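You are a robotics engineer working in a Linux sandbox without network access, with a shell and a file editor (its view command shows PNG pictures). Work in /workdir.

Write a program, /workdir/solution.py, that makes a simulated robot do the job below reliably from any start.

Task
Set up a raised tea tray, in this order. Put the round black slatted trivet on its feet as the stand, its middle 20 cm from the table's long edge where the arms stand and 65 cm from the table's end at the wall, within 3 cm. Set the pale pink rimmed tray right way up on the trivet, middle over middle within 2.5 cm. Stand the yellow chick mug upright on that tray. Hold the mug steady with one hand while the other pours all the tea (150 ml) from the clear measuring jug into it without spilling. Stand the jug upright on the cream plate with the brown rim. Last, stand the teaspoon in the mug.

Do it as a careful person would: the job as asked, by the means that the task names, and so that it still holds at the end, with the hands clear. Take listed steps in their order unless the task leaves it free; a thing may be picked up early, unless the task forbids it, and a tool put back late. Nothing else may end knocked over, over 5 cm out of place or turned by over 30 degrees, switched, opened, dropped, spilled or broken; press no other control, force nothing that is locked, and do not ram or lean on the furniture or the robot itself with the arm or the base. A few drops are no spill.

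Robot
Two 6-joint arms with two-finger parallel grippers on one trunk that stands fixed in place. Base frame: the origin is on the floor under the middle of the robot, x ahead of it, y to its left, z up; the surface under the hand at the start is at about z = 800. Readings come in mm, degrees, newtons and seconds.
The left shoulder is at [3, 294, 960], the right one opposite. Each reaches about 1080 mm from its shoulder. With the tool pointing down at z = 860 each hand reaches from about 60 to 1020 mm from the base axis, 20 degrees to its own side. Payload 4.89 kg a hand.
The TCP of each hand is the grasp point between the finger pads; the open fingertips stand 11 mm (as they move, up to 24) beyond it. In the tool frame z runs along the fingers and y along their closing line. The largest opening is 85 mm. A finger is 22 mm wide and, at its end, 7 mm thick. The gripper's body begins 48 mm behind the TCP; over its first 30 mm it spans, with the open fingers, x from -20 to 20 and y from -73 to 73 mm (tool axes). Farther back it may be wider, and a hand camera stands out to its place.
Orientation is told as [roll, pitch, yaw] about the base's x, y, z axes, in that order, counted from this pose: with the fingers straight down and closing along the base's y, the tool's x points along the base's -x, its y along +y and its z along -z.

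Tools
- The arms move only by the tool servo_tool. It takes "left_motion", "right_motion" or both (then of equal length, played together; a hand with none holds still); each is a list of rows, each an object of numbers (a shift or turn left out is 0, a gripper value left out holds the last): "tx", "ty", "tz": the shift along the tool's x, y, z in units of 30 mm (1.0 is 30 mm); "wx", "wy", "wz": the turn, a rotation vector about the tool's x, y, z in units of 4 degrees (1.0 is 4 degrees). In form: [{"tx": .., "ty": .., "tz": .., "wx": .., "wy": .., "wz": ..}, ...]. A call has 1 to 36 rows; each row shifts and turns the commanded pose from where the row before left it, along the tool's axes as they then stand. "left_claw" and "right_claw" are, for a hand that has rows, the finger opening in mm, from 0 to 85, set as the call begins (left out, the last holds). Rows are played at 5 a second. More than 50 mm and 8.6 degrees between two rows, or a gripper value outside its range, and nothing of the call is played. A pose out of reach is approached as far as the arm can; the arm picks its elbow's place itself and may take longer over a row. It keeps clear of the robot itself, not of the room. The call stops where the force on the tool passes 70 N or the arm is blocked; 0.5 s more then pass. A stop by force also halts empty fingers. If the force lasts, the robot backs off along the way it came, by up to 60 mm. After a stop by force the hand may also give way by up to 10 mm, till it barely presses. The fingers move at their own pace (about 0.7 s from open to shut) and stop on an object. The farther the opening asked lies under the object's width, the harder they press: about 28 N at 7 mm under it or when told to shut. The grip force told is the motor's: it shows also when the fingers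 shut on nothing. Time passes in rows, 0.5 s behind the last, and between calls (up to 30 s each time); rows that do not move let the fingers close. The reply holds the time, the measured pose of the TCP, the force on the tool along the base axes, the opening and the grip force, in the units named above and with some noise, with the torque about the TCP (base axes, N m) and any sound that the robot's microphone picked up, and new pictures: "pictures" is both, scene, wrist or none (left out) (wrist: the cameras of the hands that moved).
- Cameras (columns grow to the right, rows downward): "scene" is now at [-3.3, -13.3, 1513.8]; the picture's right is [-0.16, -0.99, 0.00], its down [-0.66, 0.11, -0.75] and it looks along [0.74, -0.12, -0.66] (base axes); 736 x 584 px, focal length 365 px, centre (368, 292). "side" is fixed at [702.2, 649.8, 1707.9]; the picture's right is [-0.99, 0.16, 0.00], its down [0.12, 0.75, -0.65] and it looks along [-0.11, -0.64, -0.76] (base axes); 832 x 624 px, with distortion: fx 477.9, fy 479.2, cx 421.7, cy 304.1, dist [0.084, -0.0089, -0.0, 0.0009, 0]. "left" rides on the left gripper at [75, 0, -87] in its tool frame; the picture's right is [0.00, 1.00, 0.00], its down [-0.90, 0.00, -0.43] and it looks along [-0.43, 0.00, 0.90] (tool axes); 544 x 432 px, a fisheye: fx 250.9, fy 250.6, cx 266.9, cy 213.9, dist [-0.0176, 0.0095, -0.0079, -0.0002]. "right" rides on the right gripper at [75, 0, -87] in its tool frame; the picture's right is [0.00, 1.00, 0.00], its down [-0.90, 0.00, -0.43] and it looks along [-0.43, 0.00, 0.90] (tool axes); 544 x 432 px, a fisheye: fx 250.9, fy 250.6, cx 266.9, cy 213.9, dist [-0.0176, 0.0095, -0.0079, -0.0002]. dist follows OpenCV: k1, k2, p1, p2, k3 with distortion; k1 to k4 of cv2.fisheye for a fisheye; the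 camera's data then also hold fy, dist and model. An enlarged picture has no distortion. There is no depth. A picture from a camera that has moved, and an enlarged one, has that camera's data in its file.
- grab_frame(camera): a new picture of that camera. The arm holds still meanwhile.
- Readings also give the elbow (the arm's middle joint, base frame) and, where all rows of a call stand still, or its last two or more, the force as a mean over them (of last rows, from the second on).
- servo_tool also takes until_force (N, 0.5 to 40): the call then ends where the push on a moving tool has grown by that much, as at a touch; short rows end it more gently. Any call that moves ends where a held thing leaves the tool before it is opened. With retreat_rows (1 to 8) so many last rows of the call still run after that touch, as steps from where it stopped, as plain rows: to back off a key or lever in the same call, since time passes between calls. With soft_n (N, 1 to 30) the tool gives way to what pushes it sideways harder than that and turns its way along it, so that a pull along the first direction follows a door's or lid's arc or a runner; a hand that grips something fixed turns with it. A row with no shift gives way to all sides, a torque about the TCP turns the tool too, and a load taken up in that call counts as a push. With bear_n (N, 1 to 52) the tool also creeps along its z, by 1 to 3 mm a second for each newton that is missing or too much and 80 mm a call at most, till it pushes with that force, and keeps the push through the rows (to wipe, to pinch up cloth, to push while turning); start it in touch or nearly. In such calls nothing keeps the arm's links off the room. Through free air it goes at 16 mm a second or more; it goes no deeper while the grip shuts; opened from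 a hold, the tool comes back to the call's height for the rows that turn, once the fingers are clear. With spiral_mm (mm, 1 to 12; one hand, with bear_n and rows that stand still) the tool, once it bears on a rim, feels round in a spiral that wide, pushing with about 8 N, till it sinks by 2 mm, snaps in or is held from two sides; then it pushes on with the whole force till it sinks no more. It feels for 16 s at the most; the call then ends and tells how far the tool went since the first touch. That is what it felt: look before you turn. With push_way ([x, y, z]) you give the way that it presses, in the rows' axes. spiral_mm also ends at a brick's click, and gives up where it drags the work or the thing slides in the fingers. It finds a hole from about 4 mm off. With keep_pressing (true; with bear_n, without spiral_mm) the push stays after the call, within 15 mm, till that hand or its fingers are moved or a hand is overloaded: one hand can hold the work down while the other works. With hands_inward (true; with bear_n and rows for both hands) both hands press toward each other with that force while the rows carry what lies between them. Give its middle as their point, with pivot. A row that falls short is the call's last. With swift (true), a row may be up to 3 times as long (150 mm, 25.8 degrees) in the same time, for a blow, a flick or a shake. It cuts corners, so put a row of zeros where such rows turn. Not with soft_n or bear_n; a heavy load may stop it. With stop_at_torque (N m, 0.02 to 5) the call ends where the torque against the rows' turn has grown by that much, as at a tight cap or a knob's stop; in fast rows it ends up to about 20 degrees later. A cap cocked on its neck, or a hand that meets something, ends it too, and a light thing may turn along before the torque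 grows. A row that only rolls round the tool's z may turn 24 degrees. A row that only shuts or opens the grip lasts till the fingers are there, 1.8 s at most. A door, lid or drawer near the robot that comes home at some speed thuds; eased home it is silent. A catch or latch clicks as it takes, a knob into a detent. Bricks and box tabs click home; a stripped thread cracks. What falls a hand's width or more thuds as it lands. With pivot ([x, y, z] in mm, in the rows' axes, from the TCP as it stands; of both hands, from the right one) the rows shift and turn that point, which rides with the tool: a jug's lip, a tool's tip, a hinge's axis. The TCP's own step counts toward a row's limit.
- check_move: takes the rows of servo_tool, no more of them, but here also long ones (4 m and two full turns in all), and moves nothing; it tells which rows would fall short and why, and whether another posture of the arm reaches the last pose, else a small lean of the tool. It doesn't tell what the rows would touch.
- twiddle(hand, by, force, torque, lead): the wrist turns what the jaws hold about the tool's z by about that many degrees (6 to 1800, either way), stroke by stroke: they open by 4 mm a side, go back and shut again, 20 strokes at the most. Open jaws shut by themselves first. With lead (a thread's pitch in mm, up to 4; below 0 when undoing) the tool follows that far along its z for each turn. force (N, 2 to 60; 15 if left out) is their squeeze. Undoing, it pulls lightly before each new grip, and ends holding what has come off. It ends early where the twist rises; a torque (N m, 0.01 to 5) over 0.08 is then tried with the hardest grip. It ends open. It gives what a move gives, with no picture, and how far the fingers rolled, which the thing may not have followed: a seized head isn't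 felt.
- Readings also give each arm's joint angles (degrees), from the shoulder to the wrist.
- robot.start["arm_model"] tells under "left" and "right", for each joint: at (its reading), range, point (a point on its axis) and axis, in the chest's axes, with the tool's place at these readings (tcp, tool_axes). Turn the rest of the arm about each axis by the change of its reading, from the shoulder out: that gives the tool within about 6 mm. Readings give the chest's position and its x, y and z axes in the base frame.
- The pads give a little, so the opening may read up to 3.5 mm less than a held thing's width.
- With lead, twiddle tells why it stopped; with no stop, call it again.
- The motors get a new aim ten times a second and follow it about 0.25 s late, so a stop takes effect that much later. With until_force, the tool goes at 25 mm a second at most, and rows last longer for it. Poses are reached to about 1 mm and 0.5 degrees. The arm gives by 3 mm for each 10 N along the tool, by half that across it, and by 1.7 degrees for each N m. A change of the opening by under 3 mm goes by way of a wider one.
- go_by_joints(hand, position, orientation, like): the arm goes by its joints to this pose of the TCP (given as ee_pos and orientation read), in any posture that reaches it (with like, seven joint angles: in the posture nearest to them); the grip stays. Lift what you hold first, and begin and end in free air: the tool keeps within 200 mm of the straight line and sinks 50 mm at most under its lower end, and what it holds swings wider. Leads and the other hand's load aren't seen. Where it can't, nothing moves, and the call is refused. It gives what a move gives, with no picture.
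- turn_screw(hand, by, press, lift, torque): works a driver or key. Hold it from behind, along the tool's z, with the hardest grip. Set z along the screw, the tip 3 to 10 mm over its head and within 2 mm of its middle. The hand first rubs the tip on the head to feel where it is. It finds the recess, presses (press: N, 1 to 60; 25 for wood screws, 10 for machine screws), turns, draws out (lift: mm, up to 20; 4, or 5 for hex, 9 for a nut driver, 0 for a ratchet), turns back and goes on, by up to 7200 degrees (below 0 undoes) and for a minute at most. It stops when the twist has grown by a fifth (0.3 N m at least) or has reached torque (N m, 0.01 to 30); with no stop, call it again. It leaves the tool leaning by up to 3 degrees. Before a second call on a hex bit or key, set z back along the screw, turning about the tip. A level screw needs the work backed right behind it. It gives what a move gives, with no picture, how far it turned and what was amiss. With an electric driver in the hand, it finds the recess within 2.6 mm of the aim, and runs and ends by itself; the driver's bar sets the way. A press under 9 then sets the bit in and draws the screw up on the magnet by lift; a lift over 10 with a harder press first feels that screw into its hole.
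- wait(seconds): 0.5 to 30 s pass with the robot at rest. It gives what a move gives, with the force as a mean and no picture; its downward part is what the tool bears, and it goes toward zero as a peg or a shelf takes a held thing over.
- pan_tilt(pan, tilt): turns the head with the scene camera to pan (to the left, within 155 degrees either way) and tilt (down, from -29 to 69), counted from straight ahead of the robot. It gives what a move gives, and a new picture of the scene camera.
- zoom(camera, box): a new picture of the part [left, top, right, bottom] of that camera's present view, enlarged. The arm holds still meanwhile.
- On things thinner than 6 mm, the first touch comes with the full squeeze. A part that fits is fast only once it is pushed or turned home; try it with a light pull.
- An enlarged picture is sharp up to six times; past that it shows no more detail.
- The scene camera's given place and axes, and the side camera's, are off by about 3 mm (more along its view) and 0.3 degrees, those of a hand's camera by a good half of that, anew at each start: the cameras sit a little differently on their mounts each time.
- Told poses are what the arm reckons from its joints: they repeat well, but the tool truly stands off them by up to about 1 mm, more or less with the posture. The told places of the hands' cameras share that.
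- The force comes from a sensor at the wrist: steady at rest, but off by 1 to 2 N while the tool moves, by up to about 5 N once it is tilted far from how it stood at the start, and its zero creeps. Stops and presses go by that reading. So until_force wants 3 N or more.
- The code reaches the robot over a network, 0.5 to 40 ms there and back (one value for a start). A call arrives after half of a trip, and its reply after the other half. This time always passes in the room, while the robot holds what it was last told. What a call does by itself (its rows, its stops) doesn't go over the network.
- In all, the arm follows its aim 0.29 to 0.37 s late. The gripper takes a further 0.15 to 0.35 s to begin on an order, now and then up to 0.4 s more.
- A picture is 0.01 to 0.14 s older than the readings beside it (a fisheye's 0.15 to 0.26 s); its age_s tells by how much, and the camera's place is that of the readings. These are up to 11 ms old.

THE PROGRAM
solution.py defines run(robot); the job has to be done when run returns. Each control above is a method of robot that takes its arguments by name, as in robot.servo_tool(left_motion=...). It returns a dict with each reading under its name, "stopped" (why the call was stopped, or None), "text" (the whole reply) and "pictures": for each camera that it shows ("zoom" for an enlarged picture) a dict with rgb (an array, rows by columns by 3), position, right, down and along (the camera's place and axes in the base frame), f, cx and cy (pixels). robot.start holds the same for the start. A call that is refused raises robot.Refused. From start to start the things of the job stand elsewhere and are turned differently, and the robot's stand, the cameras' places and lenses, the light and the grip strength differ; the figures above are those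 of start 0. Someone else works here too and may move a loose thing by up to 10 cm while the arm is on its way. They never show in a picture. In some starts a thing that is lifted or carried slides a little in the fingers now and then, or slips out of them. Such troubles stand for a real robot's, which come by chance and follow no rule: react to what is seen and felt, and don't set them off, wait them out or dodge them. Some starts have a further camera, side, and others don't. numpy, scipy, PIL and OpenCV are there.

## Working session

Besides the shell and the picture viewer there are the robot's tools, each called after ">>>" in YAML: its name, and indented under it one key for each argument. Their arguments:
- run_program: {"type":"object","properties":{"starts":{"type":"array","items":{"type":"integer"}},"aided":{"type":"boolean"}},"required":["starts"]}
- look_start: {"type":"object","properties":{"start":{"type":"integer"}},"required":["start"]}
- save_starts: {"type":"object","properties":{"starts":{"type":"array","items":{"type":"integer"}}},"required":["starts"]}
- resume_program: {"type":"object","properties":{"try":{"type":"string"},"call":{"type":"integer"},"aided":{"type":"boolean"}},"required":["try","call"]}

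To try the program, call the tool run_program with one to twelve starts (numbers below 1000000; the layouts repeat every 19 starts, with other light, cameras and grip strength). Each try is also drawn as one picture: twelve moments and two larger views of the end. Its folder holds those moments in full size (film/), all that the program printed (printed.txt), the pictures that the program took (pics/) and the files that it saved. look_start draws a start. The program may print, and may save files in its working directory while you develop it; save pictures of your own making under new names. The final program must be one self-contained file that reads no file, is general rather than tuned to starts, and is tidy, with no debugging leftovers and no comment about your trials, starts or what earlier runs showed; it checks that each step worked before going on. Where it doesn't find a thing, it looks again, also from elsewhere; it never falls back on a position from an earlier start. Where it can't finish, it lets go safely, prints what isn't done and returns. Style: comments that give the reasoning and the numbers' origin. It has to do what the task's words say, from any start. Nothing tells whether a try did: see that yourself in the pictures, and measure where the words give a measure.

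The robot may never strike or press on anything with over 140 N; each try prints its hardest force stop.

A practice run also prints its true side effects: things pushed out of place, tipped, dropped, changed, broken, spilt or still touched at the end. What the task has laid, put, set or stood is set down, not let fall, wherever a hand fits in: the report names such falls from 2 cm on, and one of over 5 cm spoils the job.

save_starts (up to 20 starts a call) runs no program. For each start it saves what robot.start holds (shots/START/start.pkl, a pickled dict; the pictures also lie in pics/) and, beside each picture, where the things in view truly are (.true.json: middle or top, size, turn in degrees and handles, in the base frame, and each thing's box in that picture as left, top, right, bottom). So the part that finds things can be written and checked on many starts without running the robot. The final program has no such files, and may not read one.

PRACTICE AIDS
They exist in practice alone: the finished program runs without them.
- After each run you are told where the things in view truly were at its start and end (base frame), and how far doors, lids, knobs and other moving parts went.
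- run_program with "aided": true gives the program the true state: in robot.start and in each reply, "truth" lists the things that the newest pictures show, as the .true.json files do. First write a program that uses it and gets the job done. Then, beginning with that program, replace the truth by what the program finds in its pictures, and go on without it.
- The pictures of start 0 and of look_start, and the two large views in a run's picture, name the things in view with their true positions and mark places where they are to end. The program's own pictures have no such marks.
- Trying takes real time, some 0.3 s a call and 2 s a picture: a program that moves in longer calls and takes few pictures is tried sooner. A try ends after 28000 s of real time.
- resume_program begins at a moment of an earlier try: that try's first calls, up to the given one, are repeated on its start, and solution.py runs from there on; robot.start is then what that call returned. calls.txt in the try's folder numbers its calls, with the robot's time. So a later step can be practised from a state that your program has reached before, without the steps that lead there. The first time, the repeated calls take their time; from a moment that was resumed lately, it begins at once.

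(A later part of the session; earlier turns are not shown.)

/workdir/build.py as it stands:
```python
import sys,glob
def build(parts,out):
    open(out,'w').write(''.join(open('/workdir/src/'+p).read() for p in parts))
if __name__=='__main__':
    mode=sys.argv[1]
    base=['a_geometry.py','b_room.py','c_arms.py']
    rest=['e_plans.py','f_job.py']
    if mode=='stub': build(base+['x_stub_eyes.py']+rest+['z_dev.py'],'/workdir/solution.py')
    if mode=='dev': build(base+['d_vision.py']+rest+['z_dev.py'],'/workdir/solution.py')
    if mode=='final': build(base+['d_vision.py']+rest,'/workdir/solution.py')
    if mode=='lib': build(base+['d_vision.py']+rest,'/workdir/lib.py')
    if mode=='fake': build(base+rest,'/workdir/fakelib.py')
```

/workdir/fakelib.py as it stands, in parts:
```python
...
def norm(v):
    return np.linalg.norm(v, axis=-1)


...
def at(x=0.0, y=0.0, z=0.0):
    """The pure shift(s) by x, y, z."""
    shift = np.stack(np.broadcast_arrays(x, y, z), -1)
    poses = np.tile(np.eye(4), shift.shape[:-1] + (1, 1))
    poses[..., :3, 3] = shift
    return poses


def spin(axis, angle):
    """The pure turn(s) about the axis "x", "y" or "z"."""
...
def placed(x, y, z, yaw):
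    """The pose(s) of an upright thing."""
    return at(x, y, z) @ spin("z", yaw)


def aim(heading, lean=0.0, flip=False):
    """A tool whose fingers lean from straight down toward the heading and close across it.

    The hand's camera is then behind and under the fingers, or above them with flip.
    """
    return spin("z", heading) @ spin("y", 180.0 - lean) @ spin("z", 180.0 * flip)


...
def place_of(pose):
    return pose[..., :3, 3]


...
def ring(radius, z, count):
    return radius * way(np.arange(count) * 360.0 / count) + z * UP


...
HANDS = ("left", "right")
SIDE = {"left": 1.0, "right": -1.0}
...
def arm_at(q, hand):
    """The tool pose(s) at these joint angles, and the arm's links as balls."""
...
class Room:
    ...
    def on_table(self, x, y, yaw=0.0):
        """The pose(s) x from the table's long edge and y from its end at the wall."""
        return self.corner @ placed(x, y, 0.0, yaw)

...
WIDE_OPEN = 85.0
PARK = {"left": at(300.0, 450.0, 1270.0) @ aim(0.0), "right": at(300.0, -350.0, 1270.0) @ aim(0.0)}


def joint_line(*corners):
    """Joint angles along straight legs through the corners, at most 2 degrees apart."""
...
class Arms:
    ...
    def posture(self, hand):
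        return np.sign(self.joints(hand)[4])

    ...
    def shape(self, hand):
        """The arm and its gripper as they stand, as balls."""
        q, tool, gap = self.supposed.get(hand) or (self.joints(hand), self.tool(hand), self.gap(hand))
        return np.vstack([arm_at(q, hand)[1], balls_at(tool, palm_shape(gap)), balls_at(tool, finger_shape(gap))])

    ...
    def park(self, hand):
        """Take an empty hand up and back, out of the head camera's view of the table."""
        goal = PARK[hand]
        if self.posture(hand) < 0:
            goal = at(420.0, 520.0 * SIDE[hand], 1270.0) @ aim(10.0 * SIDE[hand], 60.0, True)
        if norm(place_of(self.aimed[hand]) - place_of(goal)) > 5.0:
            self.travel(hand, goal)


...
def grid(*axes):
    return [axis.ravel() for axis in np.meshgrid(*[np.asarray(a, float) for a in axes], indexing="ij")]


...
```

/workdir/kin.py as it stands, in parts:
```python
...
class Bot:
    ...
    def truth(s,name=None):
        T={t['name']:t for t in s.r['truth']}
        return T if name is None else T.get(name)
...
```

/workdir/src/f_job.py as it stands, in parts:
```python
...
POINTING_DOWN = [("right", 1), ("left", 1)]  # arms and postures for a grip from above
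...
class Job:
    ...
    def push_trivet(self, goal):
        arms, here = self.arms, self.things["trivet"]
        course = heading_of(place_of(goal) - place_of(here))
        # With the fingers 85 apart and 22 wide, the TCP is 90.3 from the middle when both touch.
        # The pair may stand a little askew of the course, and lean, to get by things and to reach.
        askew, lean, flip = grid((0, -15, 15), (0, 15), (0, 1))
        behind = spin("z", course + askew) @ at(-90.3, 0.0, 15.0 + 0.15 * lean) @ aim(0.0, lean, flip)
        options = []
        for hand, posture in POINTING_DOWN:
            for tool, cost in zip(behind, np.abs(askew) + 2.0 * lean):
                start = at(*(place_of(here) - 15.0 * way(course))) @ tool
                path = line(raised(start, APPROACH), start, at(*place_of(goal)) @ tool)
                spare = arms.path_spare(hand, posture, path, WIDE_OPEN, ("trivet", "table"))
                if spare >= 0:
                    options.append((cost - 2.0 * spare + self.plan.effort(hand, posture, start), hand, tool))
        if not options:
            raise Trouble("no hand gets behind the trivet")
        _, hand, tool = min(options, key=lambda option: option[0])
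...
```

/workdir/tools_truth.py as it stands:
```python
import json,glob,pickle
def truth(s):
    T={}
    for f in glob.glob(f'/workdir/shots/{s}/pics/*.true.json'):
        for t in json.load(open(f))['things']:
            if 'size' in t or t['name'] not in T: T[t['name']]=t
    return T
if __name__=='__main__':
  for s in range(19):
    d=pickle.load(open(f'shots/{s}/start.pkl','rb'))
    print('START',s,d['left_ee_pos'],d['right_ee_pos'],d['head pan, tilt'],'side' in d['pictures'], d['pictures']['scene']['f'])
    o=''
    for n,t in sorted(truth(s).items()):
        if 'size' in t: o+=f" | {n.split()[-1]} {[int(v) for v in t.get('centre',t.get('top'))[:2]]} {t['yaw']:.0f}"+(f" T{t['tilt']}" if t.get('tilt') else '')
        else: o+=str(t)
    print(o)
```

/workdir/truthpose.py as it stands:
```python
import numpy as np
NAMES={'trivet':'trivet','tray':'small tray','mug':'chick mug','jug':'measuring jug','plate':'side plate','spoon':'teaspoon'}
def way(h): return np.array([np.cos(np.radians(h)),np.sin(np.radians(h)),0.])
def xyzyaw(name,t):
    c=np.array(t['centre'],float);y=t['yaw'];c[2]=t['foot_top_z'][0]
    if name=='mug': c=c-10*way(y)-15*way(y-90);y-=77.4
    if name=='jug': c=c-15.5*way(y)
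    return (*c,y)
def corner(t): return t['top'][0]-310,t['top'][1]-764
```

```bash
cd /workdir && python3 - <<'EOF'
s=open('src/c_arms.py').read()
s=s.replace('''        goal = PARK[hand]
        if self.posture(hand) < 0:
            goal = at(420.0, 520.0 * SIDE[hand], 1270.0) @ aim(10.0 * SIDE[hand], 60.0, True)
''','''        goal = PARK[hand] if self.posture(hand) > 0 else arm_at(PARK_TURNED_OVER, hand)[0]
''')
s=s.replace('''aim(0.0)}

''','''aim(0.0)}
PARK_TURNED_OVER = np.array([-25.0, -20.0, 110.0, -20.0, -90.0, 0.0])  # joint angles

''',1)
open('src/c_arms.py','w').write(s)
EOF
python3 build.py fake; python3 -c "
from fakelib import *
print(arm_at(PARK_TURNED_OVER,'left')[0].round(2))
for s in (1,-1):
  T,b=arm_at([-5.0, -15.0, 100.0, 40.0, 28.0*s, 0.0],'left');print(T.round(2))
"; timeout 550 python3 fake.py 0 19 2>&1 | tail -60
```

```text
[[ 3.10000e-01  4.20000e-01  8.50000e-01  5.15270e+02]
 [ 1.40000e-01 -9.10000e-01  4.00000e-01  4.84440e+02]
 [ 9.40000e-01  0.00000e+00 -3.40000e-01  1.18263e+03]
 [ 0.00000e+00  0.00000e+00  0.00000e+00  1.00000e+00]]
[[-7.00000e-01 -6.60000e-01 -2.50000e-01  3.60160e+02]
 [-6.00000e-02  4.10000e-01 -9.10000e-01  9.72600e+01]
 [ 7.10000e-01 -6.20000e-01 -3.30000e-01  1.25364e+03]
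 [ 0.00000e+00  0.00000e+00  0.00000e+00  1.00000e+00]]
[[-7.00000e-01 -5.80000e-01  4.10000e-01  5.20220e+02]
 [-6.00000e-02 -5.20000e-01 -8.50000e-01  1.11260e+02]
 [ 7.10000e-01 -6.20000e-01  3.30000e-01  1.41431e+03]
 [ 0.00000e+00  0.00000e+00  0.00000e+00  1.00000e+00]]
0 robot 314s calls 104 cpu 2.9 tray:r14 mug:r20 jug:l10 mug:r50 jug:l74 spoon:r0 spoon:r50
1 robot 321s calls 106 cpu 3.3 tray:l17 mug:r0 jug:r20 mug:r50 jug:l74 spoon:r19 spoon:r40
2 robot 290s calls 93 cpu 2.9 tray:l14 mug:r10 jug:r20 mug:r50 jug:l90 spoon:r40
3 robot 284s calls 93 cpu 3.0 tray:l17 mug:r29 jug:l4 mug:r50 jug:l90 spoon:r40
4 robot 301s calls 102 cpu 3.6 tray:l14 mug:r40 mug:r0 jug:l4 mug:r50 jug:l90 spoon:r40
5 robot 250s calls 80 cpu 1.6 tray:l14 mug:r10 mug:r50 jug:l90 spoon:r40
Trying to put the trivet in its place: no hand gets behind the trivet.
Trying to put the trivet in its place: no hand gets behind the trivet.
Trying to put the trivet in its place: no hand gets behind the trivet.
Trying to put the trivet in its place: no hand gets behind the trivet.
Trying to put the trivet in its place: no hand gets behind the trivet.
Not done: put the trivet in its place
6 robot 34s calls 12 cpu 0.6 
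7 robot 314s calls 106 cpu 3.6 tray:l17 mug:r10 jug:r4 mug:r50 jug:l74 spoon:r0 spoon:r40
8 robot 334s calls 107 cpu 3.2 tray:l14 mug:r40 jug:r20 mug:r50 jug:l74 spoon:r19 spoon:r29
9 robot 243s calls 79 cpu 1.4 tray:l17 mug:r10 mug:r50 jug:l74 spoon:r40
10 robot 320s calls 105 cpu 3.4 tray:l14 mug:r29 jug:l20 mug:r50 jug:l74 spoon:r19 spoon:r29
11 robot 313s calls 106 cpu 3.9 tray:l33 mug:r19 jug:l4 mug:r50 jug:l90 spoon:r0 spoon:r29
12 robot 316s calls 105 cpu 2.9 tray:l14 mug:r30 jug:l10 mug:r50 jug:l90 spoon:r19 spoon:r29
13 robot 275s calls 92 cpu 2.8 tray:l17 mug:r10 jug:l4 mug:r50 jug:l90 spoon:r40
14 robot 318s calls 106 cpu 3.2 tray:l24 mug:r0 jug:r20 mug:r50 jug:l74 spoon:r19 spoon:r40
15 robot 317s calls 105 cpu 4.1 tray:l24 mug:r30 jug:l4 mug:r50 jug:l90 spoon:r0 spoon:r29
16 robot 333s calls 107 cpu 3.2 tray:l14 mug:r40 jug:r10 mug:r50 jug:l74 spoon:r19 spoon:r29
17 robot 285s calls 93 cpu 3.2 tray:l24 mug:r10 jug:l10 mug:r50 jug:l90 spoon:r50
18 robot 319s calls 104 cpu 3.3 tray:r14 mug:r0 jug:r30 mug:r50 jug:l90 spoon:r19 spoon:r50
```

```bash
cd /workdir && python3 - <<'EOF'
s=open('src/f_job.py').read()
old=s[s.index("        # With the fingers 85 apart and 22 wide"):s.index("        options = []\n        for hand, posture in POINTING_DOWN:\n            for tool, cost")]
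new='''        # Fingers 85 apart meet the edge 79.3 behind the middle; their front corners are put there,
        # level with the ring. They may stand askew of the course and lean, to get by things.
        askew, lean, flip = grid((0, -15, 15), (0, 15, -15, -30), (0, 1))
        corners = at(-79.3 + 8.0 * np.tan(np.radians(np.minimum(lean, 0.0))), 0.0, 9.0)
        behind = spin("z", course + askew) @ corners @ aim(0.0, lean, flip) @ at(11.0 - 22.0 * flip, 0.0, -11.0)
'''
s=s.replace(old,new).replace("np.abs(askew) + 2.0 * lean)","np.abs(askew) + 2.0 * np.abs(lean))")
open('src/f_job.py','w').write(s)
EOF
cat > src/x_stub_eyes.py <<'EOF'


import sys; sys.path.insert(0, '/workdir')
import truthpose as tp


def project(c, P):
    d = np.asarray(P, float) - c['position']
    x, y, z = d @ c['right'], d @ c['down'], d @ c['along']
    return np.stack([c['cx'] + c['f'] * x / z, c['cy'] + c['f'] * y / z], -1)


class Eyes:
    def __init__(s, robot, arms, room):
        s.robot, s.arms, s.room = robot, arms, room

    def take(s, name, r):
        T = {t['name']: t for t in r['truth']}
        if tp.NAMES[name] not in T:
            print('   not in view', name); return False
        s.room.things[name] = placed(*tp.xyzyaw(name, T[tp.NAMES[name]]))
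        return True

    def zoom(s, point, radius):
        c = s.wide
        u, v = project(c, point); k = radius * c['f'] / norm(point - c['position'])
        H, W = c['rgb'].shape[:2]
        return s.robot.zoom(camera='scene', box=[int(max(0, u - k)), int(max(0, v - k / 1.26)), int(min(W, u + k)), int(min(H, v + k / 1.26))])

    def find_table(s):
        r = s.robot.pan_tilt(pan=-20, tilt=48); s.wide = r['pictures']['scene']
        T = {t['name']: t for t in r['truth']}
        s.room.corner = at(*tp.corner(T['back table']), 800.)
        s.zoom(place_of(s.room.on_table(100, 50)), 250)
        s.tiles = [s.zoom(place_of(s.room.on_table(290, y)), 400) for y in (300, 850)]
        s.fresh = True

    def search(s, name):
        if name in s.room.things or not s.fresh:
            s.tiles = [s.zoom(place_of(s.room.on_table(290, y)), 400) for y in (300, 850)]
        if name == 'spoon': s.fresh = False
        return s.take(name, s.tiles[0]) or s.take(name, s.tiles[1])

    def measure(s, hand, name, close=False):
        s.robot.note = (name, 'close' if close else 'inspect', s.room.things[name].tolist())
        return s.take(name, s.robot.grab_frame(camera=hand))
EOF
cat > src/z_dev.py <<'EOF'


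# ---- development logging (not part of the final program)
import pickle as _pickle, time as _time, sys as _sys
_sys.path.insert(0, '/workdir')
_run = run


class _Spy:
    def __init__(s, robot):
        s._r = robot; s.start = robot.start; s.Refused = robot.Refused; s.n = 0; s.last = robot.start; s.note = None
        s.log = open('log.txt', 'w'); s.truth = {}

    def __getattr__(s, name):
        f = getattr(s._r, name)

        def call(**k):
            r = f(**k); s.n += 1
            fr = _sys._getframe(1); where = []
            while fr and fr.f_code.co_name != 'run':
                if fr.f_code.co_name not in ('play', 'follow', '<genexpr>'): where.append(fr.f_code.co_name)
                fr = fr.f_back
            where = '>'.join(where[::-1])
            if 'clock' in r: s.last = r
            txt = f"{s.n:3d} {s.last['clock']:6.1f} {where}"
            for h in HANDS:
                if h + '_motion' in k or k.get('hand') == h:
                    txt += f" {h[0]} n{len(k.get(h + '_motion', []))} {r[h + '_ee_pos']} {r[h + '_orientation']} F{r[h + '_force']} M{r[h + '_torque']} gap {r[h + '_finger_gap']} {r[h + '_gripper_force']}"
            if r.get('stopped'): txt += ' STOP ' + r['stopped']
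            txt += ''.join(' | ' + l for l in r['text'].split('\n') if 'sound' in l.lower() or 'left the' in l)
            for t in r.get('truth', []):
                if 'foot_top_z' in t:
                    v = (t['centre'], t['yaw'], t['tilt'], t['foot_top_z'])
                    if s.truth.get(t['name']) != v:
                        s.truth[t['name']] = v; txt += f"\n        {t['name']} {v}"
            print(txt, file=s.log, flush=True)
            for cam, c in (r.get('pictures') or {}).items():
                d = dict(c); d['rgb'] = cv2.imencode('.png', c['rgb'][:, :, ::-1])[1]
                _pickle.dump(dict(cam=cam, pic=d, truth=r.get('truth'), note=s.note, where=where, args=k if name != 'servo_tool' else None,
                                  readings={a: b for a, b in s.last.items() if a not in ('pictures', 'text', 'truth')}), open(f'p{s.n:03d}_{cam}.pkl', 'wb'))
            s.note = None
            return r
        return call


def run(robot):
    spy = _Spy(robot)
    _run(spy)
    print('calls', spy.n, 'clock', spy.last['clock'], 'cpu', round(_time.process_time(), 1))
EOF
python3 build.py fake; timeout 550 python3 fake.py 4 8 2>&1 | tail -60; python3 build.py stub
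```

```text
4 robot 301s calls 102 cpu 3.6 tray:l14 mug:r40 mug:r0 jug:l4 mug:r50 jug:l90 spoon:r40
5 robot 250s calls 80 cpu 1.6 tray:l14 mug:r10 mug:r50 jug:l90 spoon:r40
Not done: pour the tea into the mug
6 robot 260s calls 100 cpu 13.4 tray:l14 mug:r40 jug:l4 jug:r4 jug:r4 jug:r4 jug:r4
7 robot 314s calls 106 cpu 3.4 tray:l17 mug:r10 jug:r4 mug:r50 jug:l74 spoon:r0 spoon:r40
```

>>> run_program:
  starts: [5,0]
  aided: true

```text
start 5: the program ran to its end; ended at 274 s after 102 calls; force stops 0; side effects: none; picture: runs/013_start5/film.png
truly, at the start (base frame, mm): trivet middle [647.0, 309.0, 809.0], turned 101.0 degrees; back table top [790.0, 134.0, 800.0], turned 90.0 degrees; small tray middle [667.0, -268.0, 810.0], turned 90.0 degrees; chick mug middle [909.0, -332.0, 857.0], turned 45.0 degrees; measuring jug middle [907.0, 55.0, 872.0], turned 64.0 degrees; side plate middle [932.0, 305.0, 809.0], turned -123.0 degrees; teaspoon middle [908.0, -161.0, 807.0], turned 22.0 degrees
truly, at the end (base frame, mm): trivet middle [681.0, 24.0, 809.0], turned 99.0 degrees; back table top [790.0, 134.0, 800.0], turned 90.0 degrees; small tray middle [683.0, 24.0, 828.0], turned 90.0 degrees; chick mug middle [690.0, 6.0, 878.0], turned -18.0 degrees; measuring jug middle [938.0, 321.0, 877.0], turned 83.0 degrees; side plate middle [932.0, 305.0, 809.0], turned -123.0 degrees; teaspoon middle [693.0, 10.0, 892.0], turned 119.0 degrees; kitchen roll middle [550.0, 810.0, 915.0], turned 90.0 degrees; skimmer middle [690.0, 600.0, 809.0], turned 90.0 degrees
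truly, parts that move: lamp head turns from -30 (shut) to 50 (open) degrees: -0.4 at the start, -0.4 to -0.4 on the way, -0.4 at the end; lamp button slides from 0 (shut) to 2 (open) mm: -0 at the start, -0 to -0 on the way, -0 at the end; thermometer button slides from 0 (shut) to 2 (open) mm: -0 at the start, -0 to -0 on the way, -0 at the end
calls 102 clock 273.5 cpu 2.3

start 0: the program ran to its end; ended at 356 s after 132 calls; force stops 0; side effects: none; picture: runs/013_start0/film.png
truly, at the start (base frame, mm): trivet middle [508.0, 70.0, 809.0], turned -96.0 degrees; back table top [740.0, 134.0, 800.0], turned 90.0 degrees; small tray middle [579.0, -463.0, 810.0], turned 90.0 degrees; chick mug middle [819.0, -469.0, 857.0], turned 176.0 degrees; measuring jug middle [893.0, 63.0, 872.0], turned -176.0 degrees; side plate middle [822.0, 307.0, 809.0], turned 27.0 degrees; teaspoon middle [838.0, -85.0, 807.0], turned -176.0 degrees
truly, at the end (base frame, mm): trivet middle [628.0, 21.0, 809.0], turned -95.0 degrees; back table top [740.0, 134.0, 800.0], turned 90.0 degrees; small tray middle [629.0, 22.0, 828.0], turned 90.0 degrees; chick mug middle [638.0, 2.0, 878.0], turned -24.0 degrees; measuring jug middle [831.0, 316.0, 877.0], turned 75.0 degrees; side plate middle [822.0, 307.0, 809.0], turned 27.0 degrees; teaspoon middle [650.0, 21.0, 892.0], turned -178.0 degrees; skimmer middle [640.0, 600.0, 809.0], turned 90.0 degrees; kitchen roll middle [500.0, 810.0, 915.0], turned 90.0 degrees
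truly, parts that move: lamp head turns from -30 (shut) to 50 (open) degrees: -0.4 at the start, -0.4 to -0.4 on the way, -0.4 at the end; lamp button slides from 0 (shut) to 2 (open) mm: -0 at the start, -0 to -0 on the way, -0 at the end; thermometer button slides from 0 (shut) to 2 (open) mm: -0 at the start, -0 to -0 on the way, -0 at the end
calls 132 clock 355.8 cpu 3.8
```

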